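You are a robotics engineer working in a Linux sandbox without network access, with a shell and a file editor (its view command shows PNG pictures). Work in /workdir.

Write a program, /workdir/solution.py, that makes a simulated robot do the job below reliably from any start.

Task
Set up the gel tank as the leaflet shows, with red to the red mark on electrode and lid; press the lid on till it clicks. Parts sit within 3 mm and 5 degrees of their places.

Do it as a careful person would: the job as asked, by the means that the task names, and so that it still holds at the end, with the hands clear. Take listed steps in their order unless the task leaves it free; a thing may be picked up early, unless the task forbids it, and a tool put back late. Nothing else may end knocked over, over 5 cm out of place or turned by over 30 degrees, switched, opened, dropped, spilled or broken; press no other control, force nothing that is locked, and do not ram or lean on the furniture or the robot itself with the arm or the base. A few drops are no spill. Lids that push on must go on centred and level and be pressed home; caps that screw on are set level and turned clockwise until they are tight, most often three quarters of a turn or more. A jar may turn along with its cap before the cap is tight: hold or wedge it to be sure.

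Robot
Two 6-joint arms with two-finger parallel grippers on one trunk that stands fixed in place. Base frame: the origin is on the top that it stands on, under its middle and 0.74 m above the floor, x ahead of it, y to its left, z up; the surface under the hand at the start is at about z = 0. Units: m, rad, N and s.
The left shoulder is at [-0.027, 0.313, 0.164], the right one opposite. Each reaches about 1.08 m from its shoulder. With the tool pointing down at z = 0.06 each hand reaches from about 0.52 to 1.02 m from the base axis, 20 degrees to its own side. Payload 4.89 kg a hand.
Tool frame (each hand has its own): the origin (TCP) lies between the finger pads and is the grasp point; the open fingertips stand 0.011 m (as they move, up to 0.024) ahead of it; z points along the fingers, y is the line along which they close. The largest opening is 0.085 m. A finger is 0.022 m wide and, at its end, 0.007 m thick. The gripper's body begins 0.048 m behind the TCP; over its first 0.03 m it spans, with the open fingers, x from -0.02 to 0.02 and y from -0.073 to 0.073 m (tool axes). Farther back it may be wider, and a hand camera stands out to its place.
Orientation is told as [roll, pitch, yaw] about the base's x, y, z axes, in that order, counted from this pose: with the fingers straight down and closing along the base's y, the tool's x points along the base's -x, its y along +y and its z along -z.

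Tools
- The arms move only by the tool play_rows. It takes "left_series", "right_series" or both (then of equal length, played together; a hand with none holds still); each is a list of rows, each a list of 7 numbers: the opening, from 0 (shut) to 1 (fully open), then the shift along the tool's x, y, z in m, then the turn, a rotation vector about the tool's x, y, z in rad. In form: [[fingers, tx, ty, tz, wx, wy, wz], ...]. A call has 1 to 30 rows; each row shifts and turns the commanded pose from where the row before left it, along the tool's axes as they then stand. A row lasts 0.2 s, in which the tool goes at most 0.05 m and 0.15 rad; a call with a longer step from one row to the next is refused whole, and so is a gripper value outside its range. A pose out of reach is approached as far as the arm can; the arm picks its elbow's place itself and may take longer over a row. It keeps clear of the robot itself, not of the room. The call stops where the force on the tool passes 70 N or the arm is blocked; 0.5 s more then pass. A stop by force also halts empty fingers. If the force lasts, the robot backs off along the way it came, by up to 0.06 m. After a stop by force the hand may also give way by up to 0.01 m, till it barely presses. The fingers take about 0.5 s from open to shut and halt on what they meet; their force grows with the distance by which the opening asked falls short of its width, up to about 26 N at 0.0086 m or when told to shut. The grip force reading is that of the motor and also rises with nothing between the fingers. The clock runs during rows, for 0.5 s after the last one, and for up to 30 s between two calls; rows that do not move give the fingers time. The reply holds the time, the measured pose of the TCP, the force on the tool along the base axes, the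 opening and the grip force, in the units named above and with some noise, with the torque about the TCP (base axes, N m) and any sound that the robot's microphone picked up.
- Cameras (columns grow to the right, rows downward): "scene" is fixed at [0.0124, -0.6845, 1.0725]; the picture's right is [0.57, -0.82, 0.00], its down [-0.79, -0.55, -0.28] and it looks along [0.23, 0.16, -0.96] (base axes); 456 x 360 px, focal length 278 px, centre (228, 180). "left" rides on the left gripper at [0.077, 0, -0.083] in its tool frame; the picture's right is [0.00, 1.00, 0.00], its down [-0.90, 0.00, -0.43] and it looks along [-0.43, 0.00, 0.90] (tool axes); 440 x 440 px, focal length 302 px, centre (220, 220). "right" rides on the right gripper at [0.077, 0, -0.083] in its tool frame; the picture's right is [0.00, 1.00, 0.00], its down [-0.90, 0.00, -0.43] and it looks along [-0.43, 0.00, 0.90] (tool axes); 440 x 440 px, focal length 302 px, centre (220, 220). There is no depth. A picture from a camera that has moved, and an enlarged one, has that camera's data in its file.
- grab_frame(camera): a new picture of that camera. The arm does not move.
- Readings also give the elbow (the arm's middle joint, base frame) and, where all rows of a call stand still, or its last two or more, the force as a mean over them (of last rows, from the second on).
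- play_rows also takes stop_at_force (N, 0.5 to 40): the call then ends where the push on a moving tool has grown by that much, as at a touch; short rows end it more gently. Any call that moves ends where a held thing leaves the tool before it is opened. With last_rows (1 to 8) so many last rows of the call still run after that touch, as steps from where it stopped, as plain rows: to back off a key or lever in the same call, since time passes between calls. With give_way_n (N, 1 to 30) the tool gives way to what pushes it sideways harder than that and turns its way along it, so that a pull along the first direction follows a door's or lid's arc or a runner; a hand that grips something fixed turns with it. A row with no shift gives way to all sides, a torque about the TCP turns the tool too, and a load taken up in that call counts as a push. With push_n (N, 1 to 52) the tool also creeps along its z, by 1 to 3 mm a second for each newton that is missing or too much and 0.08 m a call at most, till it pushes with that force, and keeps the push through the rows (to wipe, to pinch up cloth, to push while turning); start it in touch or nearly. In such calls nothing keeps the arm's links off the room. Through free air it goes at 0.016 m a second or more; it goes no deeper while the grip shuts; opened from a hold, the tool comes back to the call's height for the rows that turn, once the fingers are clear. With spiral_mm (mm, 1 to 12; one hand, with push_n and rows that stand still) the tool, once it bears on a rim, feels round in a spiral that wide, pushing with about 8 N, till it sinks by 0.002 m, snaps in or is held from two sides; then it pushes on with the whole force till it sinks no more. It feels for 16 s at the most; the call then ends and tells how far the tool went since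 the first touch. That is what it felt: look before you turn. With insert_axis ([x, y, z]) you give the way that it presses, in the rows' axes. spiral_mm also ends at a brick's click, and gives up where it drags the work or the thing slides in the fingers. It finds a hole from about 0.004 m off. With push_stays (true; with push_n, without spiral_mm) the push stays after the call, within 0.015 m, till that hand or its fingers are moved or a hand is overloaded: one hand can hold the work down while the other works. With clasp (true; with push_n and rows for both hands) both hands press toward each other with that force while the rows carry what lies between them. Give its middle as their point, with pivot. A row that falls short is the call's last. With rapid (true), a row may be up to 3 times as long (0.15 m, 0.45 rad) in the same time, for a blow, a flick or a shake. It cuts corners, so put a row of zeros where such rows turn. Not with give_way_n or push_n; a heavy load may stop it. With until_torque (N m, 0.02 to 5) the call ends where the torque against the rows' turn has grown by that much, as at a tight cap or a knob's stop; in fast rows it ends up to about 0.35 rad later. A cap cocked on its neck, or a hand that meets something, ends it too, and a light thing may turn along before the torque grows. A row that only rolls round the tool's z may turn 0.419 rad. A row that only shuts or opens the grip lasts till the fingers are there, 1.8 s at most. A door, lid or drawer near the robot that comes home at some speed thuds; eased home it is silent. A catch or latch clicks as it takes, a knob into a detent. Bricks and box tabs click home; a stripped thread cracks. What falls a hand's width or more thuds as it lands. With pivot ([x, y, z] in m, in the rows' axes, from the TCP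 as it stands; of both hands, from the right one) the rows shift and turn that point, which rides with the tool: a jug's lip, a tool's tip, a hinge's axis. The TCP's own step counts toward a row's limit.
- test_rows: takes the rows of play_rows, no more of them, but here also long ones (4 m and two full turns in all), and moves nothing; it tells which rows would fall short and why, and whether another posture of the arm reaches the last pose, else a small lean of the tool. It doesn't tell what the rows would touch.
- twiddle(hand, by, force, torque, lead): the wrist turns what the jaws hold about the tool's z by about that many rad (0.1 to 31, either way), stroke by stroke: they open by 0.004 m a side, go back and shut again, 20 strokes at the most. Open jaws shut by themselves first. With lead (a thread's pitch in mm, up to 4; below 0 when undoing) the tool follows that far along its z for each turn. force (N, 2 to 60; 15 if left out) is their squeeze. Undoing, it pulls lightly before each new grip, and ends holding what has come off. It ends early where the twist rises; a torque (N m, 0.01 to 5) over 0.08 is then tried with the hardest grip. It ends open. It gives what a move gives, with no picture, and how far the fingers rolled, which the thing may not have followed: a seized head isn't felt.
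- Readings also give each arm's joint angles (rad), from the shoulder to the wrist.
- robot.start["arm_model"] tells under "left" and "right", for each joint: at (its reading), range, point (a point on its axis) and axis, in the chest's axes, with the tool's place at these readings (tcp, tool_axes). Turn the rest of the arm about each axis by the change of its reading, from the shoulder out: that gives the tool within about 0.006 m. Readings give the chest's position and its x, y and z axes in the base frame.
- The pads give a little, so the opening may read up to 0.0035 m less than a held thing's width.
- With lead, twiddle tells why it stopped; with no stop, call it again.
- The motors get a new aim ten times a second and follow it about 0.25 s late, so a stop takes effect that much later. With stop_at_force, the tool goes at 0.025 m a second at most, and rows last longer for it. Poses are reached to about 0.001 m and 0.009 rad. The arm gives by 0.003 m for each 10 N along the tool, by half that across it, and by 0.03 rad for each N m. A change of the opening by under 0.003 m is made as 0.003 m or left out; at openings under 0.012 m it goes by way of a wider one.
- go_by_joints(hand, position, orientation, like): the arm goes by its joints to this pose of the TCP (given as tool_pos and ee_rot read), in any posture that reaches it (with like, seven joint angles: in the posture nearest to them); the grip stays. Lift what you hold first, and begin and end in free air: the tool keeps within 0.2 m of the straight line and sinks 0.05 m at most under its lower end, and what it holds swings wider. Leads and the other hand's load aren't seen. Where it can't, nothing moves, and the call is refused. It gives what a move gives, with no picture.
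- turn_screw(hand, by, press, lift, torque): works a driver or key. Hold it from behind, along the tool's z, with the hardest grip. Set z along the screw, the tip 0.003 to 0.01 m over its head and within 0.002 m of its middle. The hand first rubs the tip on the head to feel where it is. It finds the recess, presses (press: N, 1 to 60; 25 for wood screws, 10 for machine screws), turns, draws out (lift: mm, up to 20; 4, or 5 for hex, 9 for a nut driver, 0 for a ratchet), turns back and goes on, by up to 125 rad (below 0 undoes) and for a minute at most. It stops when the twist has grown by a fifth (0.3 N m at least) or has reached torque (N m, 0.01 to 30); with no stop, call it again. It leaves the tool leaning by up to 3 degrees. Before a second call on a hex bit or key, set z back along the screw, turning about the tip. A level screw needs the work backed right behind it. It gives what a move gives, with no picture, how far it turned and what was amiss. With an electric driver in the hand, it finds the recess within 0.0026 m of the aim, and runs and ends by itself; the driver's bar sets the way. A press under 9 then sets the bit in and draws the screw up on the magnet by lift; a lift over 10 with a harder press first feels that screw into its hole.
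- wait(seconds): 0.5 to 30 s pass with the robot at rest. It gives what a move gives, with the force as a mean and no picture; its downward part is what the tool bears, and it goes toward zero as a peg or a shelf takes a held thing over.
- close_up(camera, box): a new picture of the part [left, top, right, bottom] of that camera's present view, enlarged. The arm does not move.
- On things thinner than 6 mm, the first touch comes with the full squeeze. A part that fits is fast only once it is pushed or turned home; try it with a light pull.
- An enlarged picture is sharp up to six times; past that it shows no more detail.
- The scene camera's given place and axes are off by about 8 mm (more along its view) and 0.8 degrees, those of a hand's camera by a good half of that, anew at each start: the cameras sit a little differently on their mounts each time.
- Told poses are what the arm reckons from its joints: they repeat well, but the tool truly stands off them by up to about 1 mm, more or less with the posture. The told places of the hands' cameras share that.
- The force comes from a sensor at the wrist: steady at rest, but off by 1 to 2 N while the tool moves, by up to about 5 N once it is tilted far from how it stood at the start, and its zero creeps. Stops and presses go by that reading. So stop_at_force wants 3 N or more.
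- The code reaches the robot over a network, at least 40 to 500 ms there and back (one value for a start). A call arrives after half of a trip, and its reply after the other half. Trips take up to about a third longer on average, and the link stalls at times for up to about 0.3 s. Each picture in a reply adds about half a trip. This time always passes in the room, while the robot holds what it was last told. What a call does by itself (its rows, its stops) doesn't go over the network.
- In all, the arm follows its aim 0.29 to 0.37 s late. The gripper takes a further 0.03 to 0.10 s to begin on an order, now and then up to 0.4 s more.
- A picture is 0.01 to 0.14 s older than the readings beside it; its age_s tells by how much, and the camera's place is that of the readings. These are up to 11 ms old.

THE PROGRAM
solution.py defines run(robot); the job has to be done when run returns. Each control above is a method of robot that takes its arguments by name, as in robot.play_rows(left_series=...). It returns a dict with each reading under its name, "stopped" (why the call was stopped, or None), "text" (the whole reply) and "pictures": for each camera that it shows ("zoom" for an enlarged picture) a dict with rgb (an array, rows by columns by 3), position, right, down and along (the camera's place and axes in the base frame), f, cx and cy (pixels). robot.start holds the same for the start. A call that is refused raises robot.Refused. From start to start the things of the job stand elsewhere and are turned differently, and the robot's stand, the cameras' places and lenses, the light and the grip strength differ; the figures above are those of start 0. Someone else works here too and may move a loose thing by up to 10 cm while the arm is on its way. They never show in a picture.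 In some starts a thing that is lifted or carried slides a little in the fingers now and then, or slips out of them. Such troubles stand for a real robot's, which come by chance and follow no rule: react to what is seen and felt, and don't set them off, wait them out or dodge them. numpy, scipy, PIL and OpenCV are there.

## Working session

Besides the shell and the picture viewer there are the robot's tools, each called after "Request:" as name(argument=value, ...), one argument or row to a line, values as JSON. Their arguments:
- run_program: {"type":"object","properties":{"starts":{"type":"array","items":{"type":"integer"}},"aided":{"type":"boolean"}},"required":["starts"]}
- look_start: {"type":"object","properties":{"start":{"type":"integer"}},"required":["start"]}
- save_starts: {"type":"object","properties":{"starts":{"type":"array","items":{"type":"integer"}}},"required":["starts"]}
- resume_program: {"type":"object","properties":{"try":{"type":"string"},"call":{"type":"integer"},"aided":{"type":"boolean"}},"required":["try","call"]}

Start 0 reads:
clock: 0.0
left_tool_pos: [0.4675, -0.0825, 0.3286]
left_ee_rot: [-0.002, -0.002, 0.0]
left_ft_force: [0.0, 0.0, 0.0]
left_moment: [0.0, 0.0, 0.0]
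left_finger_gap: 0.0851
left_gripper_force: 0.0
left_joint angles: [0.681, 0.337, 0.0, 1.22, 1.559, 1.571, 0.681]
left_elbow: [0.165, 0.326, 0.565]
right_tool_pos: [0.6532, -0.2818, 0.2722]
right_ee_rot: [0.0, 0.0, 0.0]
right_ft_force: [0.0, 0.0, 0.0]
right_moment: [0.0, 0.0, 0.0]
right_finger_gap: 0.0851
right_gripper_force: 0.0
right_joint angles: [0.007, 0.255, 0.0, 1.473, 1.728, 1.571, 0.007]
right_elbow: [0.167, -0.4121, 0.5751]
chest position: [0.0001, -0.0, 0.1641]
chest axes: [[1.0, 0.0, 0.0], [0.0, 1.0, 0.0], [0.0, 0.0, 1.0]]
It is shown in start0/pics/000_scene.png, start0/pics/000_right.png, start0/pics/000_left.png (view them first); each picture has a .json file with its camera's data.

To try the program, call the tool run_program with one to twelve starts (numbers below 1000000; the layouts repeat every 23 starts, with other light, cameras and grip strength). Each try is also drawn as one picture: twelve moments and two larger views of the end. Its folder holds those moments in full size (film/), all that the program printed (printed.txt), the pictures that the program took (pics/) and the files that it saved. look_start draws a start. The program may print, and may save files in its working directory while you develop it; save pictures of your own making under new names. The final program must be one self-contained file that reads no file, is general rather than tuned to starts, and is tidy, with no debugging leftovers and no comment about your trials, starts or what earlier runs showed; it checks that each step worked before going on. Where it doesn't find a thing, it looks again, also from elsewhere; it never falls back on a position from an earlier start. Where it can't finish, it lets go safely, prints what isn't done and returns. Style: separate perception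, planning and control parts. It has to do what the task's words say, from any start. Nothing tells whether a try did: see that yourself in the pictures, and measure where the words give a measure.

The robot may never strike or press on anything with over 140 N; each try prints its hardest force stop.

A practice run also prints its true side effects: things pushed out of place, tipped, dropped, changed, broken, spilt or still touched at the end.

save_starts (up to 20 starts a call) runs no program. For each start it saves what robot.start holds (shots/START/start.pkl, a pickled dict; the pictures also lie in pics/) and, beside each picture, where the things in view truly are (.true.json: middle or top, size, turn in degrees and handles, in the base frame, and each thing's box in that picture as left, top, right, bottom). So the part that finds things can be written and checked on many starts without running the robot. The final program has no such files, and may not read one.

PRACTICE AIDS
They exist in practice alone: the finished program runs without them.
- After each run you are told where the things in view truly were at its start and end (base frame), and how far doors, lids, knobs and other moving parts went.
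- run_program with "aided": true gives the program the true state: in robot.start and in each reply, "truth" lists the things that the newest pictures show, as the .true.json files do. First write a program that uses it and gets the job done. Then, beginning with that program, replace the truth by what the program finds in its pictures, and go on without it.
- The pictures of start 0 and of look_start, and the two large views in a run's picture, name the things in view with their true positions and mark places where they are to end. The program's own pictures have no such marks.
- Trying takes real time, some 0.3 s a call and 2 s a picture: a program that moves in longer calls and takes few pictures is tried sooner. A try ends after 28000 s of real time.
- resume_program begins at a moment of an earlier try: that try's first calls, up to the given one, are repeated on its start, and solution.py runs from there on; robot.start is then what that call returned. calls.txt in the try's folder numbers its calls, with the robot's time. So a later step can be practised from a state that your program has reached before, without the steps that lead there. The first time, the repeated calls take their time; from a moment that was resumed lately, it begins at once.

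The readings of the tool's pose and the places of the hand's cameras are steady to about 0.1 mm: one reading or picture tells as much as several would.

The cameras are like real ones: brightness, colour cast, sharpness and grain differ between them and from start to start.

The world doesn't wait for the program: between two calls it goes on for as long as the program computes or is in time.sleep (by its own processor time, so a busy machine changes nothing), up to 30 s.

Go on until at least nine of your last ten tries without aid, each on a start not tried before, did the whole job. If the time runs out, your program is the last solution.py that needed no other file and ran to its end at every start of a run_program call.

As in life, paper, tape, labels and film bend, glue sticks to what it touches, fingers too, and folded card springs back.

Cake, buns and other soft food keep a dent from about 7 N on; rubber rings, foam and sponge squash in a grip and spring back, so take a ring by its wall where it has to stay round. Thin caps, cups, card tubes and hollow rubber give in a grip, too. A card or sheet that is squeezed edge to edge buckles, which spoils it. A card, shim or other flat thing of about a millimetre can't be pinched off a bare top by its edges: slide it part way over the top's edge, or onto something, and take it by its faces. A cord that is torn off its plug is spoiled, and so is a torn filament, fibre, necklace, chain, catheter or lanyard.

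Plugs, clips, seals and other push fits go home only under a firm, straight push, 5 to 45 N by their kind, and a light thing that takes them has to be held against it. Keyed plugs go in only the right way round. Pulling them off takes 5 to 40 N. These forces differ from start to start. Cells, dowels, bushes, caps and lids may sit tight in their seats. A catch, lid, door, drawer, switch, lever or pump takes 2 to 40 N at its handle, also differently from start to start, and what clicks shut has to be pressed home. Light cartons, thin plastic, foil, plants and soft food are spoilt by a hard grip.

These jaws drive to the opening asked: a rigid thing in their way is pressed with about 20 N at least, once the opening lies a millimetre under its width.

```bash
cd /workdir; ls -laR . | head -50; cat start0/pics/*.json; nproc; python3 -V
```

```text
.:
total 16
drwxr-xr-x  4 agent agent 4096 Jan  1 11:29 .
drwxr-xr-x 22 root  root  4096 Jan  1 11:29 ..
drwxr-xr-x  2 agent agent 4096 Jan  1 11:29 pics
drwxr-xr-x  3 agent agent 4096 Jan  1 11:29 start0

./pics:
total 8
drwxr-xr-x 2 agent agent 4096 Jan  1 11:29 .
drwxr-xr-x 4 agent agent 4096 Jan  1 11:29 ..

./start0:
total 12
drwxr-xr-x 3 agent agent 4096 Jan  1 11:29 .
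drwxr-xr-x 4 agent agent 4096 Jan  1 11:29 ..
drwxr-xr-x 2 agent agent 4096 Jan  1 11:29 pics

./start0/pics:
total 752
drwxr-xr-x 2 agent agent   4096 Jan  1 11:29 .
drwxr-xr-x 3 agent agent   4096 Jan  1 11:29 ..
-rw-r--r-- 1 agent agent    197 Jan  1  1970 000_left.json
-rw-r--r-- 1 agent agent 258421 Jan  1  1970 000_left.png
-rw-r--r-- 1 agent agent    197 Jan  1  1970 000_right.json
-rw-r--r-- 1 agent agent 193633 Jan  1  1970 000_right.png
-rw-r--r-- 1 agent agent    198 Jan  1  1970 000_scene.json
-rw-r--r-- 1 agent agent 286991 Jan  1  1970 000_scene.png
{"position": [0.392, -0.0824, 0.4115], "right": [0.0022, 1.0, -0.0035], "down": [0.9021, -0.0004, 0.4314], "along": [0.4314, -0.0042, -0.9021], "f": 301.6, "cx": 220.0, "cy": 220.0, "age_s": 0.032}{"position": [0.5762, -0.2826, 0.3553], "right": [0.002, 1.0, -0.0022], "down": [0.9023, -0.0009, 0.4312], "along": [0.4312, -0.0027, -0.9023], "f": 301.6, "cx": 220.0, "cy": 220.0, "age_s": 0.034}{"position": [0.0124, -0.6845, 1.0725], "right": [0.568, -0.8231, 0.0], "down": [-0.7899, -0.5451, -0.2809], "along": [0.2312, 0.1595, -0.9597], "f": 278.5, "cx": 228.0, "cy": 180.0, "age_s": 0.028}2
Python 3.13.15
```

View /workdir/start0/pics/000_scene.png

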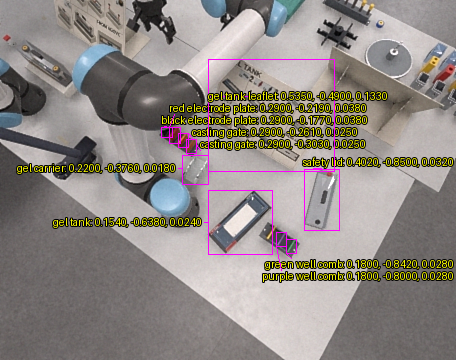

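View /workdir/start0/pics/000_right.png

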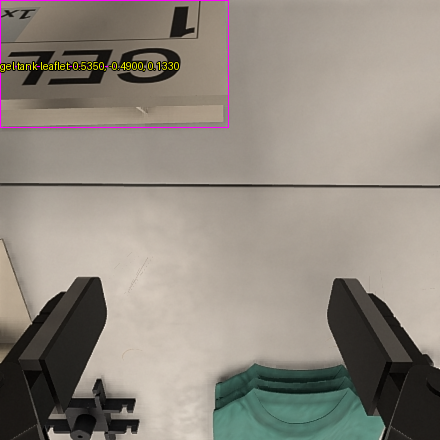

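View /workdir/start0/pics/000_left.png

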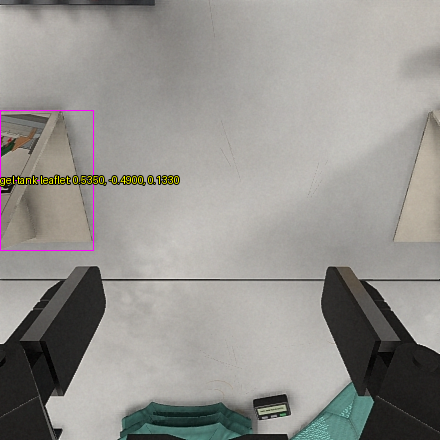

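Request:
save_starts(
  starts=[0,1,2,3,4,5,6,7,8,9,10,11],
)

```text
shots/0: start.pkl, pics/000_scene.true.json, pics/000_right.true.json, pics/000_left.true.json
shots/1: start.pkl, pics/000_scene.true.json, pics/000_right.true.json, pics/000_left.true.json
shots/2: start.pkl, pics/000_scene.true.json, pics/000_right.true.json, pics/000_left.true.json
shots/3: start.pkl, pics/000_scene.true.json, pics/000_right.true.json, pics/000_left.true.json
shots/4: start.pkl, pics/000_scene.true.json, pics/000_right.true.json, pics/000_left.true.json
shots/5: start.pkl, pics/000_scene.true.json, pics/000_right.true.json, pics/000_left.true.json
shots/6: start.pkl, pics/000_scene.true.json, pics/000_right.true.json, pics/000_left.true.json
shots/7: start.pkl, pics/000_scene.true.json, pics/000_right.true.json, pics/000_left.true.json
shots/8: start.pkl, pics/000_scene.true.json, pics/000_right.true.json, pics/000_left.true.json
shots/9: start.pkl, pics/000_scene.true.json, pics/000_right.true.json, pics/000_left.true.json
shots/10: start.pkl, pics/000_scene.true.json, pics/000_right.true.json, pics/000_left.true.json
shots/11: start.pkl, pics/000_scene.true.json, pics/000_right.true.json, pics/000_left.true.json
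```

Request:
look_start(
  start=1,
)

```text
clock: 0.0
left_tool_pos: [0.2783, 0.3842, 0.3259]
left_ee_rot: [0.0, 0.0, 0.0]
left_ft_force: [0.0, 0.0, 0.0]
left_moment: [0.0, 0.0, 0.0]
left_finger_gap: 0.0853
left_gripper_force: 0.1
left_joint angles: [-0.487, -0.789, 0.0, 2.089, 1.302, 1.571, -0.487]
left_elbow: [-0.2031, 0.2732, 0.464]
right_tool_pos: [0.6536, -0.2817, 0.272]
right_ee_rot: [0.0, 0.0, 0.0]
right_ft_force: [0.0, 0.0, 0.0]
right_moment: [0.0, 0.0, 0.0]
right_finger_gap: 0.0853
right_gripper_force: 0.1
right_joint angles: [0.007, 0.255, 0.0, 1.473, 1.728, 1.571, 0.007]
right_elbow: [0.1668, -0.412, 0.5751]
chest position: [0.0002, -0.0, 0.164]
chest axes: [[1.0, 0.0, 0.0], [0.0, 1.0, 0.0], [0.0, 0.0, 1.0]]
pictures: runs/002_start1/pics/000_scene.png, runs/002_start1/pics/000_right.png, runs/002_start1/pics/000_left.png
```

```bash
cd /workdir; ls -R shots/0; for i in 0 1 2; do cat shots/$i/pics/000_scene.true.json; echo; done; python3 -c "
import pickle
s=pickle.load(open('shots/0/start.pkl','rb'))
for k,v in s.items():
    if k!='pictures': print(k,':',v)
    else: print({c:{a:(b if a!='rgb' else b.shape) for a,b in p.items()} for c,p in v.items()})
"
```

```text
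shots/0:
pics
start.pkl

shots/0/pics:
000_left.json
000_left.png
000_left.true.json
000_right.json
000_right.png
000_right.true.json
000_scene.json
000_scene.png
000_scene.true.json
{"time_s": 0.0, "things": [{"name": "gel tank", "centre": [0.154, -0.638, 0.024], "size": [0.25, 0.1, 0.048], "yaw": 169.0, "tilt": 0, "foot_top_z": [0.0, 0.048], "box": [208, 190, 272, 254]}, {"name": "gel carrier", "centre": [0.22, -0.376, 0.018], "size": [0.1, 0.056, 0.036], "yaw": 5.0, "tilt": 0, "foot_top_z": [0.0, 0.036], "box": [182, 155, 208, 184]}, {"name": "black electrode plate", "centre": [0.29, -0.177, 0.038], "size": [0.008, 0.056, 0.067], "yaw": -90.0, "tilt": 0, "foot_top_z": [0.004, 0.071], "box": [161, 127, 172, 137]}, {"name": "red electrode plate", "centre": [0.29, -0.219, 0.038], "size": [0.008, 0.056, 0.067], "yaw": -90.0, "tilt": 0, "foot_top_z": [0.004, 0.071], "box": [169, 127, 180, 143]}, {"name": "casting gate", "centre": [0.29, -0.261, 0.025], "size": [0.006, 0.056, 0.042], "yaw": -90.0, "tilt": 0, "foot_top_z": [0.004, 0.046], "box": [178, 133, 188, 147]}, {"name": "casting gate", "centre": [0.29, -0.303, 0.025], "size": [0.006, 0.056, 0.042], "yaw": -90.0, "tilt": 0, "foot_top_z": [0.004, 0.046], "box": [186, 139, 196, 153]}, {"name": "green well comb", "centre": [0.18, -0.842, 0.028], "size": [0.005, 0.056, 0.044], "yaw": -90.0, "tilt": 0, "foot_top_z": [0.006, 0.05], "box": [286, 239, 296, 253]}, {"name": "purple well comb", "centre": [0.18, -0.8, 0.028], "size": [0.005, 0.056, 0.044], "yaw": -90.0, "tilt": 0, "foot_top_z": [0.006, 0.05], "box": [276, 232, 286, 246]}, {"name": "safety lid", "centre": [0.402, -0.85, 0.032], "size": [0.222, 0.074, 0.064], "yaw": 16.0, "tilt": 0, "foot_top_z": [0.0, 0.064], "box": [304, 169, 339, 230]}, {"name": "gel tank leaflet",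 "centre": [0.535, -0.49, 0.133], "size": [0.42, 0.193, 0.265], "yaw": -89.0, "tilt": 0, "foot_top_z": [0.0, 0.265], "box": [208, 59, 334, 171]}]}
{"time_s": 0.0, "things": [{"name": "gel tank", "centre": [0.63, 0.283, 0.024], "size": [0.25, 0.1, 0.048], "yaw": 133.0, "tilt": 0, "foot_top_z": [0.0, 0.048], "box": [193, 179, 257, 279]}, {"name": "gel carrier", "centre": [0.503, 0.197, 0.018], "size": [0.1, 0.056, 0.036], "yaw": 163.0, "tilt": 0, "foot_top_z": [0.0, 0.036], "box": [158, 180, 188, 224]}, {"name": "black electrode plate", "centre": [0.238, 0.153, 0.038], "size": [0.008, 0.056, 0.067], "yaw": 45.0, "tilt": 0, "foot_top_z": [0.004, 0.071], "box": [106, 117, 118, 144]}, {"name": "red electrode plate", "centre": [0.268, 0.183, 0.038], "size": [0.008, 0.056, 0.067], "yaw": 45.0, "tilt": 0, "foot_top_z": [0.004, 0.071], "box": [121, 120, 133, 147]}, {"name": "casting gate", "centre": [0.298, 0.213, 0.025], "size": [0.006, 0.056, 0.042], "yaw": 45.0, "tilt": 0, "foot_top_z": [0.004, 0.046], "box": [137, 126, 147, 150]}, {"name": "casting gate", "centre": [0.327, 0.243, 0.025], "size": [0.006, 0.056, 0.042], "yaw": 45.0, "tilt": 0, "foot_top_z": [0.004, 0.046], "box": [151, 129, 161, 153]}, {"name": "green well comb", "centre": [0.786, 0.546, 0.028], "size": [0.005, 0.056, 0.044], "yaw": 45.0, "tilt": 0, "foot_top_z": [0.006, 0.05], "box": [342, 211, 350, 234]}, {"name": "yellow well comb", "centre": [0.727, 0.486, 0.028], "size": [0.005, 0.056, 0.044], "yaw": 45.0, "tilt": 0, "foot_top_z": [0.006, 0.05], "box": [310, 203, 317, 226]}, {"name": "purple well comb", "centre": [0.757, 0.516, 0.028], "size": [0.005, 0.056, 0.044], "yaw": 45.0, "tilt": 0, "foot_top_z": [0.006, 0.05], "box": [326, 207, 333, 230]}, {"name": "safety lid", "centre": [0.652, 0.699, 0.032], "size":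 [0.222, 0.074, 0.064], "yaw": 1.0, "tilt": 0, "foot_top_z": [0.0, 0.064], "box": [324, 115, 400, 197]}, {"name": "gel tank leaflet", "centre": [0.359, 0.51, 0.133], "size": [0.42, 0.193, 0.265], "yaw": 41.0, "tilt": 0, "foot_top_z": [0.0, 0.265], "box": [165, 23, 341, 159]}]}
{"time_s": 0.0, "things": [{"name": "gel tank", "centre": [0.237, -0.574, 0.024], "size": [0.25, 0.1, 0.048], "yaw": 89.0, "tilt": 0, "foot_top_z": [0.0, 0.048], "box": [325, 192, 364, 219]}, {"name": "gel carrier", "centre": [0.383, -0.399, 0.018], "size": [0.1, 0.056, 0.036], "yaw": -130.0, "tilt": 0, "foot_top_z": [0.0, 0.036], "box": [215, 214, 255, 240]}, {"name": "black electrode plate", "centre": [0.34, -0.177, 0.038], "size": [0.008, 0.056, 0.067], "yaw": -90.0, "tilt": 0, "foot_top_z": [0.004, 0.071], "box": [166, 267, 186, 297]}, {"name": "red electrode plate", "centre": [0.34, -0.219, 0.038], "size": [0.008, 0.056, 0.067], "yaw": -90.0, "tilt": 0, "foot_top_z": [0.004, 0.071], "box": [181, 257, 200, 287]}, {"name": "casting gate", "centre": [0.34, -0.261, 0.025], "size": [0.006, 0.056, 0.042], "yaw": -90.0, "tilt": 0, "foot_top_z": [0.004, 0.046], "box": [196, 250, 214, 276]}, {"name": "casting gate", "centre": [0.34, -0.303, 0.025], "size": [0.006, 0.056, 0.042], "yaw": -90.0, "tilt": 0, "foot_top_z": [0.004, 0.046], "box": [209, 241, 227, 266]}, {"name": "green well comb", "centre": [0.23, -0.842, 0.028], "size": [0.005, 0.056, 0.044], "yaw": -90.0, "tilt": 0, "foot_top_z": [0.006, 0.05], "box": [372, 168, 391, 183]}, {"name": "yellow well comb", "centre": [0.23, -0.758, 0.028], "size": [0.005, 0.056, 0.044], "yaw": -90.0, "tilt": 0, "foot_top_z": [0.006, 0.05], "box": [356, 180, 375, 199]}, {"name": "purple well comb", "centre": [0.23, -0.8, 0.028], "size": [0.005, 0.056, 0.044], "yaw":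 -90.0, "tilt": 0, "foot_top_z": [0.006, 0.05], "box": [364, 174, 383, 190]}, {"name": "safety lid", "centre": [0.393, -0.789, 0.032], "size": [0.222, 0.074, 0.064], "yaw": 92.0, "tilt": 0, "foot_top_z": [0.0, 0.064], "box": [328, 139, 354, 176]}, {"name": "scrap dish", "centre": [0.29, 0.1, 0.013], "size": [0.11, 0.09, 0.025], "yaw": -90.0, "tilt": 0, "foot_top_z": [0.0, 0.025], "box": [73, 351, 94, 360]}]}
stopped : None
text : clock: 0.0
left_tool_pos: [0.4675, -0.0825, 0.3286]
left_ee_rot: [-0.002, -0.002, 0.0]
left_ft_force: [0.0, 0.0, 0.0]
left_moment: [0.0, 0.0, 0.0]
left_finger_gap: 0.0851
left_gripper_force: 0.0
left_joint angles: [0.681, 0.337, 0.0, 1.22, 1.559, 1.571, 0.681]
left_elbow: [0.165, 0.326, 0.565]
right_tool_pos: [0.6532, -0.2818, 0.2722]
right_ee_rot: [0.0, 0.0, 0.0]
right_ft_force: [0.0, 0.0, 0.0]
right_moment: [0.0, 0.0, 0.0]
right_finger_gap: 0.0851
right_gripper_force: 0.0
right_joint angles: [0.007, 0.255, 0.0, 1.473, 1.728, 1.571, 0.007]
right_elbow: [0.167, -0.4121, 0.5751]
chest position: [0.0001, -0.0, 0.1641]
chest axes: [[1.0, 0.0, 0.0], [0.0, 1.0, 0.0], [0.0, 0.0, 1.0]]
clock : 0.0
left_tool_pos : [0.4675, -0.0825, 0.3286]
left_ee_rot : [-0.002, -0.002, 0.0]
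left_ft_force : [0.0, 0.0, 0.0]
left_moment : [0.0, 0.0, 0.0]
left_finger_gap : 0.0851
left_gripper_force : 0.0
left_joint angles : [0.681, 0.337, 0.0, 1.22, 1.559, 1.571, 0.681]
left_elbow : [0.165, 0.326, 0.565]
right_tool_pos : [0.6532, -0.2818, 0.2722]
right_ee_rot : [0.0, 0.0, 0.0]
right_ft_force : [0.0, 0.0, 0.0]
right_moment : [0.0, 0.0, 0.0]
right_finger_gap : 0.0851
right_gripper_force : 0.0
right_joint angles : [0.007, 0.255, 0.0, 1.473, 1.728, 1.571, 0.007]
right_elbow : [0.167, -0.4121, 0.5751]
chest position : [0.0001, -0.0, 0.1641]
chest axes : [[1.0, 0.0, 0.0], [0.0, 1.0, 0.0], [0.0, 0.0, 1.0]]
{'scene': {'position': array([ 0.0124, -0.6845,  1.0725]), 'right': array([ 0.568 , -0.8231,  0.    ]), 'down': array([-0.7899, -0.5451, -0.2809]), 'along': array([ 0.2312,  0.1595, -0.9597]), 'f': 278.5, 'cx': 228.0, 'cy': 180.0, 'age_s': 0.028, 'rgb': (360, 456, 3)}, 'right': {'position': array([ 0.5762, -0.2826,  0.3553]), 'right': array([ 0.002 ,  1.    , -0.0022]), 'down': array([ 9.023e-01, -9.000e-04,  4.312e-01]), 'along': array([ 0.4312, -0.0027, -0.9023]), 'f': 301.6, 'cx': 220.0, 'cy': 220.0, 'age_s': 0.034, 'rgb': (440, 440, 3)}, 'left': {'position': array([ 0.392 , -0.0824,  0.4115]), 'right': array([ 0.0022,  1.    , -0.0035]), 'down': array([ 9.021e-01, -4.000e-04,  4.314e-01]), 'along': array([ 0.4314, -0.0042, -0.9021]), 'f': 301.6, 'cx': 220.0, 'cy': 220.0, 'age_s': 0.032, 'rgb': (440, 440, 3)}}
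arm_model : {'left': {'at': [0.68068, 0.33702, 0.0, 1.22016, 1.55893, 1.57045, 0.68068], 'range': [[-2.96706, 2.96706], [-1.65806, 1.95477], [0.0, 0.0], [0.03491, 2.86234], [-1.15192, 4.76475], [-2.96706, 2.96706], [-3.05433, 3.05433]], 'point': [[0.06, 0.42, 0.0], [-0.0268, 0.3127, 0.0], [-0.0268, 0.3127, 0.0], [0.1648, 0.3261, 0.4011], [0.4695, 0.0795, 0.4064], [0.3895, -0.0192, 0.4064], [0.4674, -0.0823, 0.3066]], 'axis': [[0.0, 0.0, -1.0], [0.6293, 0.7772, 0.0], [0.0, 0.0, 0.0], [0.6293, 0.7772, 0.0], [-0.6293, -0.7772, 0.0], [0.7772, -0.6293, 0.0017], [-0.0011, 0.0014, 1.0]], 'slides': [False, False, False, False, False, False, False], 'tcp': [0.4675, -0.0825, 0.1646], 'tool_axes': [[-1.0, -0.0001, -0.0011], [-0.0001, 1.0, -0.0014], [0.0011, -0.0014, -1.0]]}, 'right': {'at': [0.00716, 0.25412, 0.0, 1.47358, 1.72857, 1.5708, 0.00681], 'range': [[-2.96706, 2.96706], [-1.65806, 1.95477], [0.0, 0.0], [0.03491, 2.86234], [-1.15192, 4.76475], [-2.96706, 2.96706], [-3.05433, 3.05433]], 'point': [[0.06, -0.42, 0.0], [0.059, -0.282, 0.0], [0.059, -0.282, 0.0], [0.1668, -0.4122, 0.4114], [0.554, -0.4095, 0.3501], [0.5531, -0.2825, 0.3501], [0.6532, -0.2818, 0.2502]], 'axis': [[0.0, 0.0, 1.0], [-0.0071, 1.0, 0.0], [0.0, 0.0, 0.0], [-0.0071, 1.0, 0.0], [0.0071, -1.0, 0.0], [-1.0, -0.0071, -0.0008], [0.0008, 0.0, -1.0]], 'slides': [False, False, False, False, False, False, False], 'tcp': [0.6533, -0.2818, 0.1082], 'tool_axes': [[-1.0, -0.0003, -0.0008], [-0.0003, 1.0, 0.0], [0.0008, 0.0, -1.0]]}}
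```

```bash
cd /workdir; mkdir -p dev; cat > dev/mont.py <<'E'
import sys,cv2,numpy as np
def mont(files,cols,out,scale=1.0):
    ims=[cv2.imread(f) if isinstance(f,str) else f for f in files]
    ims=[cv2.resize(i,None,fx=scale,fy=scale,interpolation=cv2.INTER_CUBIC if scale>1 else cv2.INTER_AREA) for i in ims]
    h=max(i.shape[0] for i in ims);w=max(i.shape[1] for i in ims)
    rows=(len(ims)+cols-1)//cols
    M=np.zeros((rows*h,cols*w,3),np.uint8)
    for k,i in enumerate(ims):
        M[k//cols*h:k//cols*h+i.shape[0],k%cols*w:k%cols*w+i.shape[1]]=i
    cv2.imwrite(out,M)
if __name__=='__main__':
    mont(sys.argv[4:],int(sys.argv[2]),sys.argv[1],float(sys.argv[3]))
E
python3 dev/mont.py dev/m.png 4 1 $(for i in 0 1 2 3 4 5 6 7 8 9 10 11; do echo shots/$i/pics/000_scene.png; done)
```

```text
(no output)
```

View /workdir/dev/m.png

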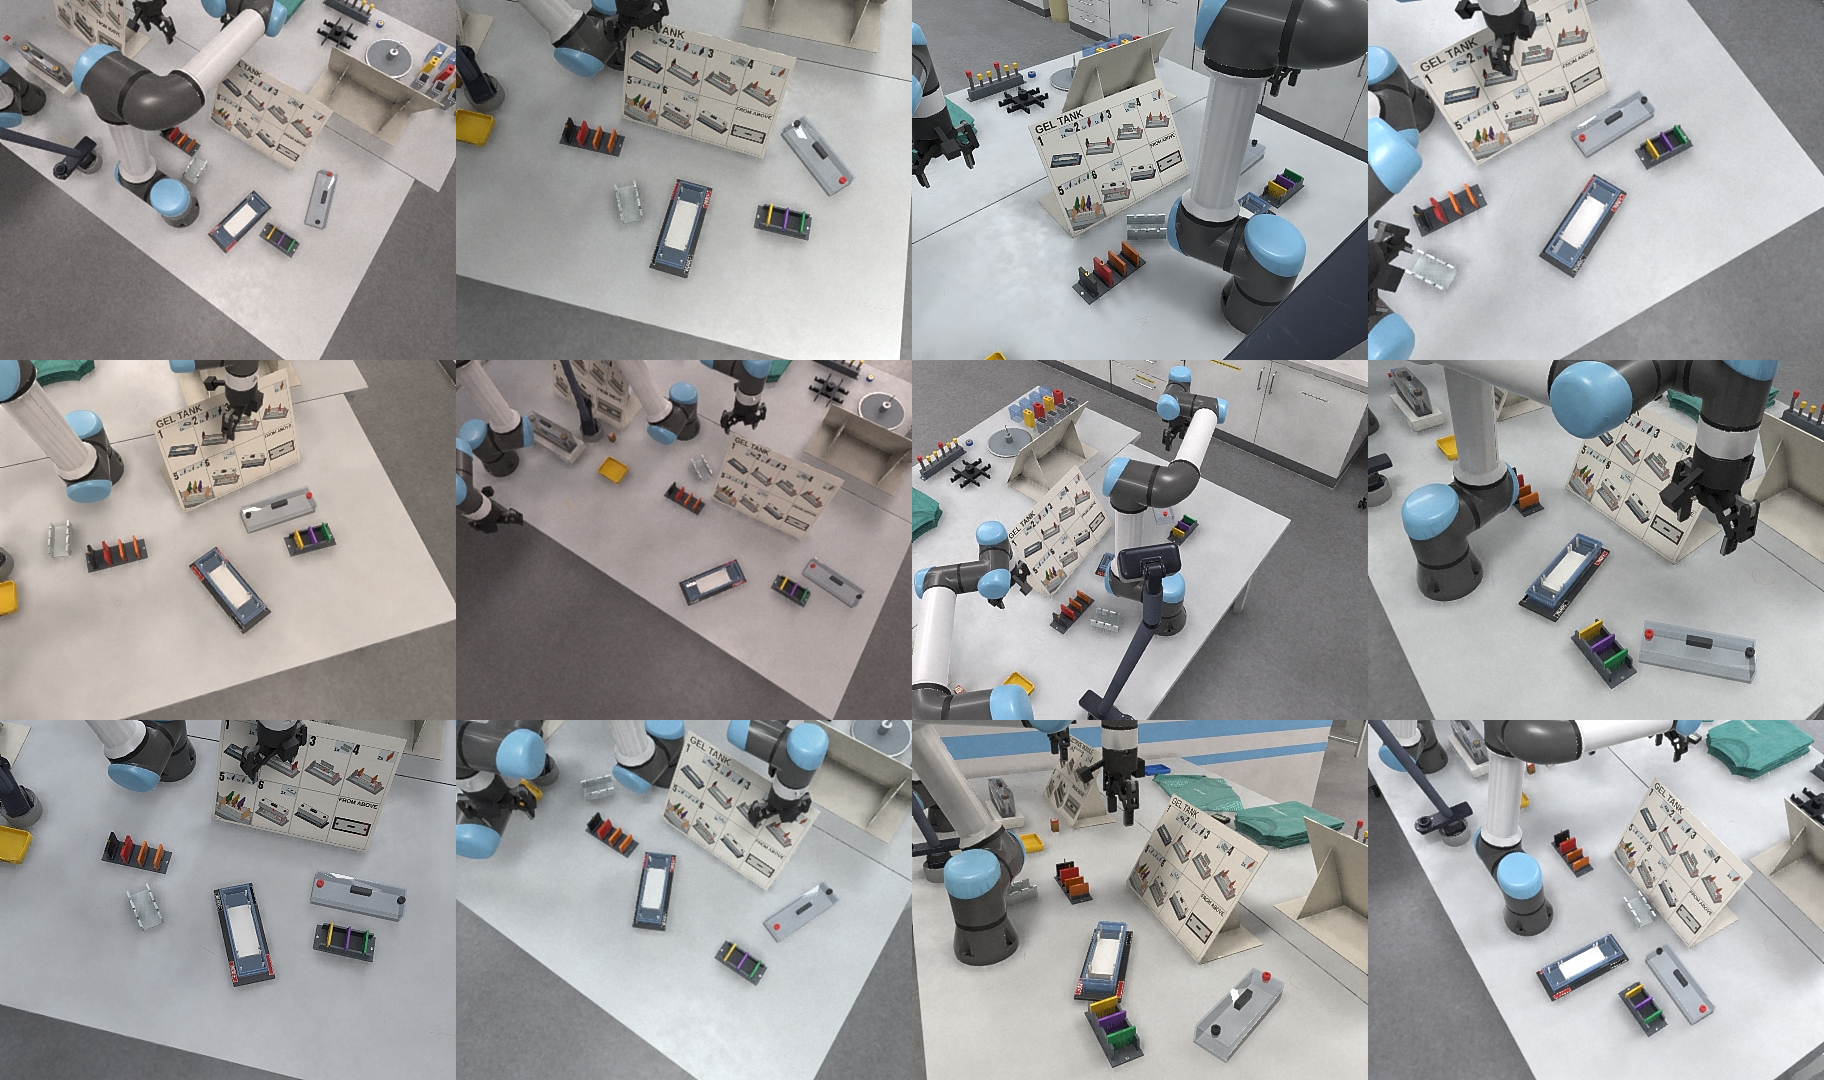

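Request:
save_starts(
  starts=[12,13,14,15,16,17,18,19,20,21,22,23,24,25,26,27,28,29],
)

```text
shots/12: start.pkl, pics/000_scene.true.json, pics/000_right.true.json, pics/000_left.true.json
shots/13: start.pkl, pics/000_scene.true.json, pics/000_right.true.json, pics/000_left.true.json
shots/14: start.pkl, pics/000_scene.true.json, pics/000_right.true.json, pics/000_left.true.json
shots/15: start.pkl, pics/000_scene.true.json, pics/000_right.true.json, pics/000_left.true.json
shots/16: start.pkl, pics/000_scene.true.json, pics/000_right.true.json, pics/000_left.true.json
shots/17: start.pkl, pics/000_scene.true.json, pics/000_right.true.json, pics/000_left.true.json
shots/18: start.pkl, pics/000_scene.true.json, pics/000_right.true.json, pics/000_left.true.json
shots/19: start.pkl, pics/000_scene.true.json, pics/000_right.true.json, pics/000_left.true.json
shots/20: start.pkl, pics/000_scene.true.json, pics/000_right.true.json, pics/000_left.true.json
shots/21: start.pkl, pics/000_scene.true.json, pics/000_right.true.json, pics/000_left.true.json
shots/22: start.pkl, pics/000_scene.true.json, pics/000_right.true.json, pics/000_left.true.json
shots/23: start.pkl, pics/000_scene.true.json, pics/000_right.true.json, pics/000_left.true.json
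shots/24: start.pkl, pics/000_scene.true.json, pics/000_right.true.json, pics/000_left.true.json
shots/25: start.pkl, pics/000_scene.true.json, pics/000_right.true.json, pics/000_left.true.json
shots/26: start.pkl, pics/000_scene.true.json, pics/000_right.true.json, pics/000_left.true.json
shots/27: start.pkl, pics/000_scene.true.json, pics/000_right.true.json, pics/000_left.true.json
shots/28: start.pkl, pics/000_scene.true.json, pics/000_right.true.json, pics/000_left.true.json
shots/29: start.pkl, pics/000_scene.true.json, pics/000_right.true.json, pics/000_left.true.json
```

```bash
cd /workdir; cat > dev/lay.py <<'E'
import json,glob,pickle,numpy as np,sys
for i in range(30):
    th={}
    for c in ('scene','left','right'):
        seen=set()
        for t in json.load(open(f'shots/{i}/pics/000_{c}.true.json'))['things']:
            n=t['name']
            if n in seen: n+='2'
            seen.add(n)
            th.setdefault(n,t)
    s=pickle.load(open(f'shots/{i}/start.pkl','rb'))
    print(i,'L',s['left_tool_pos'],s['left_ee_rot'],'R',s['right_tool_pos'],s['right_ee_rot'],'cam',s['pictures']['scene']['position'],s['pictures']['scene']['f'], s['pictures']['left']['f'],s['arm_model']['left']['point'][0],s['chest position'])
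    print('    ',' | '.join(f"{n.replace('electrode plate','el').replace('well comb','c').replace('gel ','')}: {t['centre'][0]:.3f},{t['centre'][1]:.3f},{t['yaw']:.0f}" for n,t in th.items()))
E
python3 dev/lay.py
```

```text
0 L [0.4675, -0.0825, 0.3286] [-0.002, -0.002, 0.0] R [0.6532, -0.2818, 0.2722] [0.0, 0.0, 0.0] cam [ 0.0124 -0.6845  1.0725] 278.5 301.6 [0.06, 0.42, 0.0] [0.0001, -0.0, 0.1641]
     tank: 0.154,-0.638,169 | carrier: 0.220,-0.376,5 | black el: 0.290,-0.177,-90 | red el: 0.290,-0.219,-90 | casting gate: 0.290,-0.261,-90 | casting gate2: 0.290,-0.303,-90 | green c: 0.180,-0.842,-90 | purple c: 0.180,-0.800,-90 | safety lid: 0.402,-0.850,16 | tank leaflet: 0.535,-0.490,-89
1 L [0.2783, 0.3842, 0.3259] [0.0, 0.0, 0.0] R [0.6536, -0.2817, 0.272] [0.0, 0.0, 0.0] cam [0.8914 0.127  1.1715] 459.2 301.6 [0.06, 0.42, 0.0] [0.0002, -0.0, 0.164]
     tank: 0.630,0.283,133 | carrier: 0.503,0.197,163 | black el: 0.238,0.153,45 | red el: 0.268,0.183,45 | casting gate: 0.298,0.213,45 | casting gate2: 0.327,0.243,45 | green c: 0.786,0.546,45 | yellow c: 0.727,0.486,45 | purple c: 0.757,0.516,45 | safety lid: 0.652,0.699,1 | tank leaflet: 0.359,0.510,41
2 L [0.6064, -0.0389, 0.2589] [0.002, 0.0, 0.0] R [0.3505, -0.8921, 0.259] [0.0, 0.0, 0.0] cam [-0.1607  0.1437  0.801 ] 414.3 301.6 [0.06, 0.42, 0.0] [0.0001, -0.0, 0.1639]
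     tank: 0.237,-0.574,89 | carrier: 0.383,-0.399,-130 | black el: 0.340,-0.177,-90 | red el: 0.340,-0.219,-90 | casting gate: 0.340,-0.261,-90 | casting gate2: 0.340,-0.303,-90 | green c: 0.230,-0.842,-90 | yellow c: 0.230,-0.758,-90 | purple c: 0.230,-0.800,-90 | safety lid: 0.393,-0.789,92 | scrap dish: 0.290,0.100,-90
3 L [0.3988, 0.4959, 0.292] [0.0, 0.0, 0.0] R [0.3881, 0.0082, 0.3578] [0.003, 0.0, -0.002] cam [0.7185 0.0085 1.0204] 424.1 301.6 [0.06, 0.42, 0.0] [-0.0, 0.0, 0.1641]
     tank: 0.615,0.258,74 | carrier: 0.308,0.047,-8 | black el: 0.238,0.153,45 | red el: 0.268,0.183,45 | casting gate: 0.298,0.213,45 | casting gate2: 0.327,0.242,45 | green c: 0.786,0.546,45 | yellow c: 0.727,0.486,45 | purple c: 0.757,0.516,45 | safety lid: 0.610,0.537,-129 | tank leaflet: 0.364,0.547,50
4 L [0.4663, 0.5948, 0.2705] [0.0, 0.0, 0.0] R [0.6532, -0.2817, 0.2716] [0.0, 0.0, 0.0] cam [ 0.7985 -0.0531  1.1076] 415.5 301.6 [0.06, 0.42, 0.0] [-0.0, 0.0001, 0.1641]
     tank: 0.619,0.269,157 | carrier: 0.115,0.157,126 | black el: 0.238,0.153,45 | red el: 0.268,0.183,45 | casting gate: 0.298,0.213,45 | casting gate2: 0.327,0.243,45 | green c: 0.786,0.546,45 | yellow c: 0.727,0.486,45 | purple c: 0.757,0.516,45 | safety lid: 0.629,0.555,49 | tank leaflet: 0.414,0.639,57
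5 L [0.3639, 0.5525, 0.3398] [-0.002, 0.0, 0.002] R [0.513, -0.2819, 0.2719] [0.0, 0.0, 0.0] cam [1.0136 0.2182 1.2563] 323.3 301.6 [0.06, 0.42, 0.0] [0.0, 0.0002, 0.1641]
     tank: 0.798,0.369,100 | carrier: 0.300,0.443,12 | black el: 0.380,0.295,45 | red el: 0.409,0.325,45 | casting gate: 0.439,0.354,45 | casting gate2: 0.469,0.384,45 | green c: 0.928,0.687,45 | yellow c: 0.868,0.628,45 | purple c: 0.898,0.658,45 | safety lid: 0.904,0.819,-140 | tank leaflet: 0.505,0.673,50
6 L [0.3831, -0.0626, 0.2915] [0.0, 0.0, 0.0] R [0.3508, -0.8889, 0.3466] [0.0, 0.0, 0.0] cam [-0.4116  0.381   1.5174] 494.5 301.6 [0.06, 0.42, 0.0] [0.0, 0.0, 0.1639]
     tank: 0.279,-0.504,18 | carrier: 0.215,-0.283,-161 | black el: 0.340,-0.177,-90 | red el: 0.340,-0.219,-90 | casting gate: 0.340,-0.261,-90 | casting gate2: 0.340,-0.303,-90 | green c: 0.230,-0.842,-90 | yellow c: 0.230,-0.758,-90 | purple c: 0.230,-0.800,-90 | safety lid: 0.393,-0.869,136 | scrap dish: 0.290,0.100,-90 | crusted electrode: 0.420,0.200,-90
7 L [0.3858, -0.0437, 0.3507] [0.001, 0.0, 0.0] R [0.351, -0.8884, 0.3453] [0.0, 0.0, 0.0] cam [-0.0976 -1.2194  0.8284] 456.7 301.6 [0.06, 0.42, 0.0] [-0.0, 0.0002, 0.1639]
     tank: 0.284,-0.581,25 | carrier: 0.223,-0.136,75 | black el: 0.340,-0.177,-90 | red el: 0.340,-0.219,-90 | casting gate: 0.340,-0.261,-90 | casting gate2: 0.340,-0.303,-90 | green c: 0.230,-0.842,-90 | yellow c: 0.230,-0.758,-90 | purple c: 0.230,-0.800,-90 | safety lid: 0.380,-0.913,133 | scrap dish: 0.290,0.100,-90 | crusted electrode: 0.420,0.200,-90 | clamp nut: 0.270,0.312,-90
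8 L [0.3966, 0.5199, 0.2793] [0.0, 0.0, 0.0] R [0.6531, -0.2812, 0.2716] [0.002, 0.002, 0.0] cam [0.8962 0.1004 1.1297] 482.9 301.6 [0.06, 0.42, 0.0] [0.0, 0.0, 0.1637]
     tank: 0.607,0.321,-20 | carrier: 0.427,0.149,172 | black el: 0.238,0.153,45 | red el: 0.268,0.183,45 | casting gate: 0.298,0.213,45 | casting gate2: 0.327,0.243,45 | green c: 0.786,0.546,45 | yellow c: 0.727,0.486,45 | purple c: 0.757,0.516,45 | safety lid: 0.679,0.609,-135 | tank leaflet: 0.373,0.635,44
9 L [0.4494, 0.6399, 0.25] [0.002, -0.002, 0.0] R [0.3877, 0.0171, 0.3576] [0.002, 0.0, 0.0] cam [0.9022 0.3163 1.1037] 381.0 301.6 [0.06, 0.42, 0.0] [0.0001, 0.0001, 0.1639]
     tank: 0.491,0.306,162 | carrier: 0.101,0.177,-85 | black el: 0.238,0.153,45 | red el: 0.268,0.183,45 | casting gate: 0.298,0.213,45 | casting gate2: 0.327,0.242,45 | green c: 0.786,0.546,45 | yellow c: 0.727,0.486,45 | purple c: 0.757,0.516,45 | safety lid: 0.643,0.723,-67 | tank leaflet: 0.336,0.575,42 | rotor leaflet: 0.252,0.992,-135
10 L [0.385, -0.0505, 0.3482] [-0.002, 0.0, 0.0] R [0.3956, -0.4667, 0.3058] [0.0, 0.0, 0.0] cam [ 0.0035 -1.3341  0.6674] 436.2 301.6 [0.06, 0.42, 0.0] [-0.0002, -0.0, 0.1641]
     tank: 0.297,-0.605,-121 | carrier: 0.179,-0.224,-169 | black el: 0.340,-0.177,-90 | red el: 0.340,-0.219,-90 | casting gate: 0.340,-0.261,-90 | casting gate2: 0.340,-0.303,-90 | green c: 0.230,-0.842,-90 | yellow c: 0.230,-0.758,-90 | purple c: 0.230,-0.800,-90 | safety lid: 0.476,-0.875,23 | tank leaflet: 0.589,-0.491,-91 | scrap dish: 0.290,0.100,-90 | crusted electrode: 0.420,0.200,-90 | clamp nut: 0.270,0.312,-90
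11 L [0.4654, -0.0932, 0.2508] [0.0, 0.0, 0.0] R [0.6531, -0.2818, 0.2722] [0.0, 0.0, -0.002] cam [-0.1718 -1.175   1.2142] 465.7 301.6 [0.06, 0.42, 0.0] [0.0, 0.0, 0.164]
     tank: 0.109,-0.658,178 | carrier: 0.350,-0.592,84 | black el: 0.290,-0.227,-90 | red el: 0.290,-0.269,-90 | casting gate: 0.290,-0.311,-90 | casting gate2: 0.290,-0.353,-90 | green c: 0.180,-0.892,-90 | yellow c: 0.180,-0.808,-90 | purple c: 0.180,-0.850,-90 | safety lid: 0.301,-0.849,-92 | crusted electrode: 0.370,0.150,-90 | scrap dish: 0.240,0.050,-90 | tank leaflet: 0.498,-0.565,-90
12 L [0.519, 0.6075, 0.2677] [0.0, 0.0, 0.0] R [0.6535, -0.282, 0.2724] [0.0, -0.002, 0.0] cam [ 0.6112 -0.0084  1.1075] 450.0 301.6 [0.06, 0.42, 0.0] [0.0, -0.0001, 0.164]
     tank: 0.454,0.195,142 | carrier: 0.322,0.063,-56 | black el: 0.168,0.083,45 | red el: 0.197,0.112,45 | casting gate: 0.227,0.142,45 | casting gate2: 0.257,0.172,45 | green c: 0.716,0.475,45 | yellow c: 0.656,0.416,45 | purple c: 0.686,0.445,45 | safety lid: 0.814,0.516,-49 | tank leaflet: 0.356,0.554,29
13 L [0.5603, -0.0385, 0.3236] [0.0, -0.001, 0.0] R [0.364, -0.5275, 0.3426] [0.0, 0.0, 0.0] cam [ 0.0013 -1.2867  0.6618] 454.1 301.6 [0.06, 0.42, 0.0] [0.0, 0.0, 0.1637]
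     tank: 0.252,-0.550,100 | carrier: 0.118,-0.254,-179 | black el: 0.340,-0.177,-90 | red el: 0.340,-0.219,-90 | casting gate: 0.340,-0.261,-90 | casting gate2: 0.340,-0.303,-90 | green c: 0.230,-0.842,-90 | yellow c: 0.230,-0.758,-90 | purple c: 0.230,-0.800,-90 | safety lid: 0.375,-0.795,90 | tank leaflet: 0.581,-0.598,-95 | crusted electrode: 0.420,0.200,-90 | scrap dish: 0.290,0.100,-90
14 L [0.43, 0.5516, 0.3484] [0.005, -0.005, -0.002] R [0.5342, -0.5555, 0.3575] [-0.002, 0.0, 0.002] cam [0.6781 0.0253 1.2985] 494.5 301.6 [0.06, 0.42, 0.0] [0.0001, -0.0001, 0.164]
     tank: 0.498,0.288,66 | carrier: 0.478,-0.006,71 | black el: 0.168,0.083,45 | red el: 0.197,0.112,45 | casting gate: 0.227,0.142,45 | casting gate2: 0.257,0.172,45 | green c: 0.716,0.475,45 | yellow c: 0.656,0.416,45 | purple c: 0.686,0.445,45 | safety lid: 0.629,0.582,48 | tank leaflet: 0.350,0.578,41
15 L [0.561, -0.0018, 0.3273] [0.0, 0.0, 0.0] R [0.3489, -0.9041, 0.3388] [-0.002, -0.002, 0.0] cam [-0.0348 -1.4187  0.5173] 428.4 301.6 [0.06, 0.42, 0.0] [-0.0, -0.0, 0.1641]
     tank: 0.299,-0.539,-125 | carrier: 0.183,-0.259,-76 | black el: 0.340,-0.177,-90 | red el: 0.340,-0.219,-90 | casting gate: 0.340,-0.261,-90 | casting gate2: 0.340,-0.303,-90 | green c: 0.230,-0.842,-90 | yellow c: 0.230,-0.758,-90 | purple c: 0.230,-0.800,-90 | safety lid: 0.492,-0.870,-114 | crusted electrode: 0.420,0.200,-90
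16 L [0.3808, 0.4781, 0.2873] [0.0, 0.0, -0.002] R [0.6536, -0.2818, 0.2724] [0.0, -0.002, 0.002] cam [0.7127 0.126  1.1384] 461.1 301.6 [0.06, 0.42, 0.0] [-0.0002, -0.0, 0.164]
     tank: 0.522,0.190,72 | carrier: 0.399,0.325,-78 | black el: 0.238,0.153,45 | red el: 0.268,0.183,45 | casting gate: 0.298,0.213,45 | casting gate2: 0.327,0.243,45 | green c: 0.786,0.546,45 | yellow c: 0.727,0.486,45 | purple c: 0.757,0.516,45 | safety lid: 0.551,0.549,43 | tank leaflet: 0.312,0.589,37
17 L [0.4284, 0.5294, 0.2624] [0.0, 0.0, -0.004] R [0.6535, -0.2817, 0.2723] [0.0, -0.002, 0.002] cam [ 0.8131 -0.0121  1.1214] 436.3 301.6 [0.06, 0.42, 0.0] [0.0001, 0.0, 0.1641]
     tank: 0.616,0.329,-165 | carrier: 0.448,0.108,67 | black el: 0.238,0.153,45 | red el: 0.268,0.183,45 | casting gate: 0.298,0.213,45 | casting gate2: 0.327,0.243,45 | green c: 0.786,0.546,45 | yellow c: 0.727,0.486,45 | purple c: 0.757,0.516,45 | safety lid: 0.675,0.616,45 | tank leaflet: 0.376,0.595,55
18 L [0.458, 0.554, 0.2697] [0.0, 0.0, 0.0] R [0.3887, 0.0052, 0.3574] [0.0, 0.0, 0.0] cam [0.8922 0.1652 1.1352] 354.6 301.6 [0.06, 0.42, 0.0] [0.0, -0.0002, 0.1638]
     tank: 0.819,0.374,3 | carrier: 0.457,0.219,-142 | black el: 0.380,0.295,45 | red el: 0.409,0.324,45 | casting gate: 0.439,0.354,45 | casting gate2: 0.469,0.384,45 | green c: 0.928,0.687,45 | yellow c: 0.868,0.628,45 | purple c: 0.898,0.657,45 | safety lid: 0.778,0.740,-142 | tank leaflet: 0.455,0.692,39 | scrap dish: 0.219,0.064,45
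19 L [0.4336, 0.5255, 0.2641] [0.0, 0.0, 0.0] R [0.3884, 0.0099, 0.3573] [0.0, 0.0, 0.0] cam [1.2806 0.4672 0.7664] 429.6 301.6 [0.06, 0.42, 0.0] [-0.0001, -0.0001, 0.1639]
     tank: 0.591,0.222,150 | carrier: 0.435,0.112,146 | black el: 0.238,0.153,45 | red el: 0.268,0.183,45 | casting gate: 0.298,0.213,45 | casting gate2: 0.327,0.242,45 | green c: 0.786,0.546,45 | yellow c: 0.727,0.486,45 | purple c: 0.757,0.516,45 | safety lid: 0.643,0.607,-124 | tank leaflet: 0.359,0.592,45
20 L [0.4052, 0.4528, 0.3289] [0.0, -0.002, -0.002] R [0.5132, -0.282, 0.272] [0.0, 0.0, 0.0] cam [1.0384 0.3485 1.1854] 312.0 301.6 [0.06, 0.42, 0.0] [-0.0002, -0.0001, 0.164]
     tank: 0.701,0.260,40 | carrier: 0.494,0.238,87 | black el: 0.380,0.295,45 | red el: 0.409,0.325,45 | casting gate: 0.439,0.354,45 | casting gate2: 0.469,0.384,45 | green c: 0.928,0.687,45 | yellow c: 0.868,0.628,45 | purple c: 0.898,0.658,45 | safety lid: 0.791,0.511,170 | tank leaflet: 0.533,0.712,63
21 L [0.3679, 0.5681, 0.3273] [0.002, 0.0, -0.002] R [0.6533, -0.2815, 0.2717] [0.0, 0.0, 0.002] cam [0.8152 0.0565 1.1255] 473.5 301.6 [0.06, 0.42, 0.0] [0.0001, 0.0, 0.164]
     tank: 0.510,0.264,138 | carrier: 0.374,0.114,44 | black el: 0.238,0.153,45 | red el: 0.268,0.183,45 | casting gate: 0.298,0.213,45 | casting gate2: 0.327,0.243,45 | green c: 0.786,0.546,45 | yellow c: 0.727,0.486,45 | purple c: 0.757,0.516,45 | safety lid: 0.594,0.541,55 | tank leaflet: 0.353,0.579,46
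22 L [0.4349, 0.5019, 0.2961] [-0.002, 0.002, 0.002] R [0.6532, -0.2818, 0.2717] [0.0, 0.0, 0.0] cam [0.9511 0.1306 1.1479] 345.4 301.6 [0.06, 0.42, 0.0] [0.0001, -0.0001, 0.164]
     tank: 0.552,0.327,88 | carrier: 0.406,0.130,47 | black el: 0.238,0.153,45 | red el: 0.268,0.183,45 | casting gate: 0.298,0.213,45 | casting gate2: 0.327,0.243,45 | green c: 0.786,0.546,45 | yellow c: 0.727,0.486,45 | purple c: 0.757,0.516,45 | safety lid: 0.721,0.685,-129 | tank leaflet: 0.388,0.534,46
23 L [0.4728, -0.0437, 0.2655] [0.0, 0.0, 0.0] R [0.6539, -0.2811, 0.2653] [-0.003, 0.0, 0.003] cam [-0.4348 -1.3073  1.5003] 494.5 301.6 [0.06, 0.42, 0.0] [0.0, -0.0, 0.1639]
     tank: 0.154,-0.638,169 | carrier: 0.220,-0.376,5 | black el: 0.290,-0.177,-90 | red el: 0.290,-0.219,-90 | casting gate: 0.290,-0.261,-90 | casting gate2: 0.290,-0.303,-90 | green c: 0.180,-0.842,-90 | yellow c: 0.180,-0.758,-90 | purple c: 0.180,-0.800,-90 | safety lid: 0.402,-0.850,16 | tank leaflet: 0.529,-0.491,-88 | scrap dish: 0.240,0.100,-90
24 L [0.2876, 0.3778, 0.3349] [0.0, 0.0, -0.002] R [0.3887, 0.0081, 0.3573] [0.0, 0.0, -0.002] cam [0.8383 0.1704 1.1111] 414.1 301.6 [0.06, 0.42, 0.0] [-0.0, -0.0, 0.1639]
     tank: 0.630,0.283,133 | carrier: 0.503,0.197,163 | black el: 0.238,0.153,45 | red el: 0.268,0.183,45 | casting gate: 0.298,0.213,45 | casting gate2: 0.327,0.242,45 | green c: 0.786,0.546,45 | yellow c: 0.727,0.486,45 | purple c: 0.757,0.516,45 | safety lid: 0.653,0.698,1 | tank leaflet: 0.359,0.510,41
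25 L [0.4676, -0.0811, 0.333] [0.0, 0.0, -0.002] R [0.3511, -0.8878, 0.2959] [-0.002, -0.002, 0.002] cam [-0.2212  0.1389  1.215 ] 494.5 301.6 [0.06, 0.42, 0.0] [0.0001, -0.0001, 0.164]
     tank: 0.237,-0.574,89 | carrier: 0.383,-0.398,-130 | black el: 0.340,-0.177,-90 | red el: 0.340,-0.219,-90 | casting gate: 0.340,-0.261,-90 | casting gate2: 0.340,-0.303,-90 | green c: 0.230,-0.842,-90 | yellow c: 0.230,-0.758,-90 | purple c: 0.230,-0.800,-90 | safety lid: 0.393,-0.788,92 | scrap dish: 0.290,0.100,-90 | crusted electrode: 0.420,0.200,-90
26 L [0.4806, 0.531, 0.2594] [0.0, -0.002, -0.002] R [0.6531, -0.2815, 0.2716] [0.0, 0.0, 0.0] cam [0.8247 0.0945 1.0869] 467.1 301.6 [0.06, 0.42, 0.0] [0.0, -0.0, 0.1641]
     tank: 0.614,0.258,75 | carrier: 0.308,0.047,-8 | black el: 0.238,0.153,45 | red el: 0.268,0.183,45 | casting gate: 0.298,0.213,45 | casting gate2: 0.327,0.243,45 | green c: 0.786,0.546,45 | yellow c: 0.727,0.486,45 | purple c: 0.757,0.516,45 | safety lid: 0.610,0.537,-129 | tank leaflet: 0.364,0.547,50
27 L [0.3754, 0.5295, 0.328] [0.0, 0.0, 0.0] R [0.6533, -0.2819, 0.2725] [0.0, -0.001, 0.0] cam [0.7417 0.0792 1.1371] 413.5 301.6 [0.06, 0.42, 0.0] [0.0, -0.0, 0.164]
     tank: 0.619,0.269,157 | carrier: 0.115,0.157,126 | black el: 0.238,0.153,45 | red el: 0.268,0.183,45 | casting gate: 0.298,0.213,45 | casting gate2: 0.327,0.243,45 | green c: 0.786,0.546,45 | yellow c: 0.727,0.486,45 | purple c: 0.757,0.516,45 | safety lid: 0.629,0.555,49 | tank leaflet: 0.414,0.639,57
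28 L [0.4316, 0.5254, 0.298] [0.0, 0.0, -0.002] R [0.5133, -0.2818, 0.2723] [0.0, -0.002, 0.0] cam [ 0.7559 -0.0146  1.2457] 494.5 301.6 [0.06, 0.42, 0.0] [-0.0001, 0.0001, 0.164]
     tank: 0.798,0.369,100 | carrier: 0.300,0.443,12 | black el: 0.380,0.295,45 | red el: 0.409,0.325,45 | casting gate: 0.439,0.354,45 | casting gate2: 0.469,0.384,45 | green c: 0.928,0.687,45 | yellow c: 0.868,0.628,45 | purple c: 0.898,0.658,45 | safety lid: 0.904,0.819,-140 | tank leaflet: 0.505,0.673,50
29 L [0.3878, -0.0268, 0.3386] [-0.002, -0.002, -0.004] R [0.3506, -0.8911, 0.2673] [0.0, 0.0, 0.0] cam [-0.2719 -0.4114  1.4315] 494.5 301.6 [0.06, 0.42, 0.0] [-0.0001, -0.0, 0.164]
     tank: 0.279,-0.504,18 | carrier: 0.215,-0.283,-161 | black el: 0.340,-0.177,-90 | red el: 0.340,-0.219,-90 | casting gate: 0.340,-0.261,-90 | casting gate2: 0.340,-0.303,-90 | green c: 0.230,-0.842,-90 | yellow c: 0.230,-0.758,-90 | purple c: 0.230,-0.800,-90 | safety lid: 0.393,-0.869,136 | scrap dish: 0.290,0.100,-90 | crusted electrode: 0.420,0.200,-90
```

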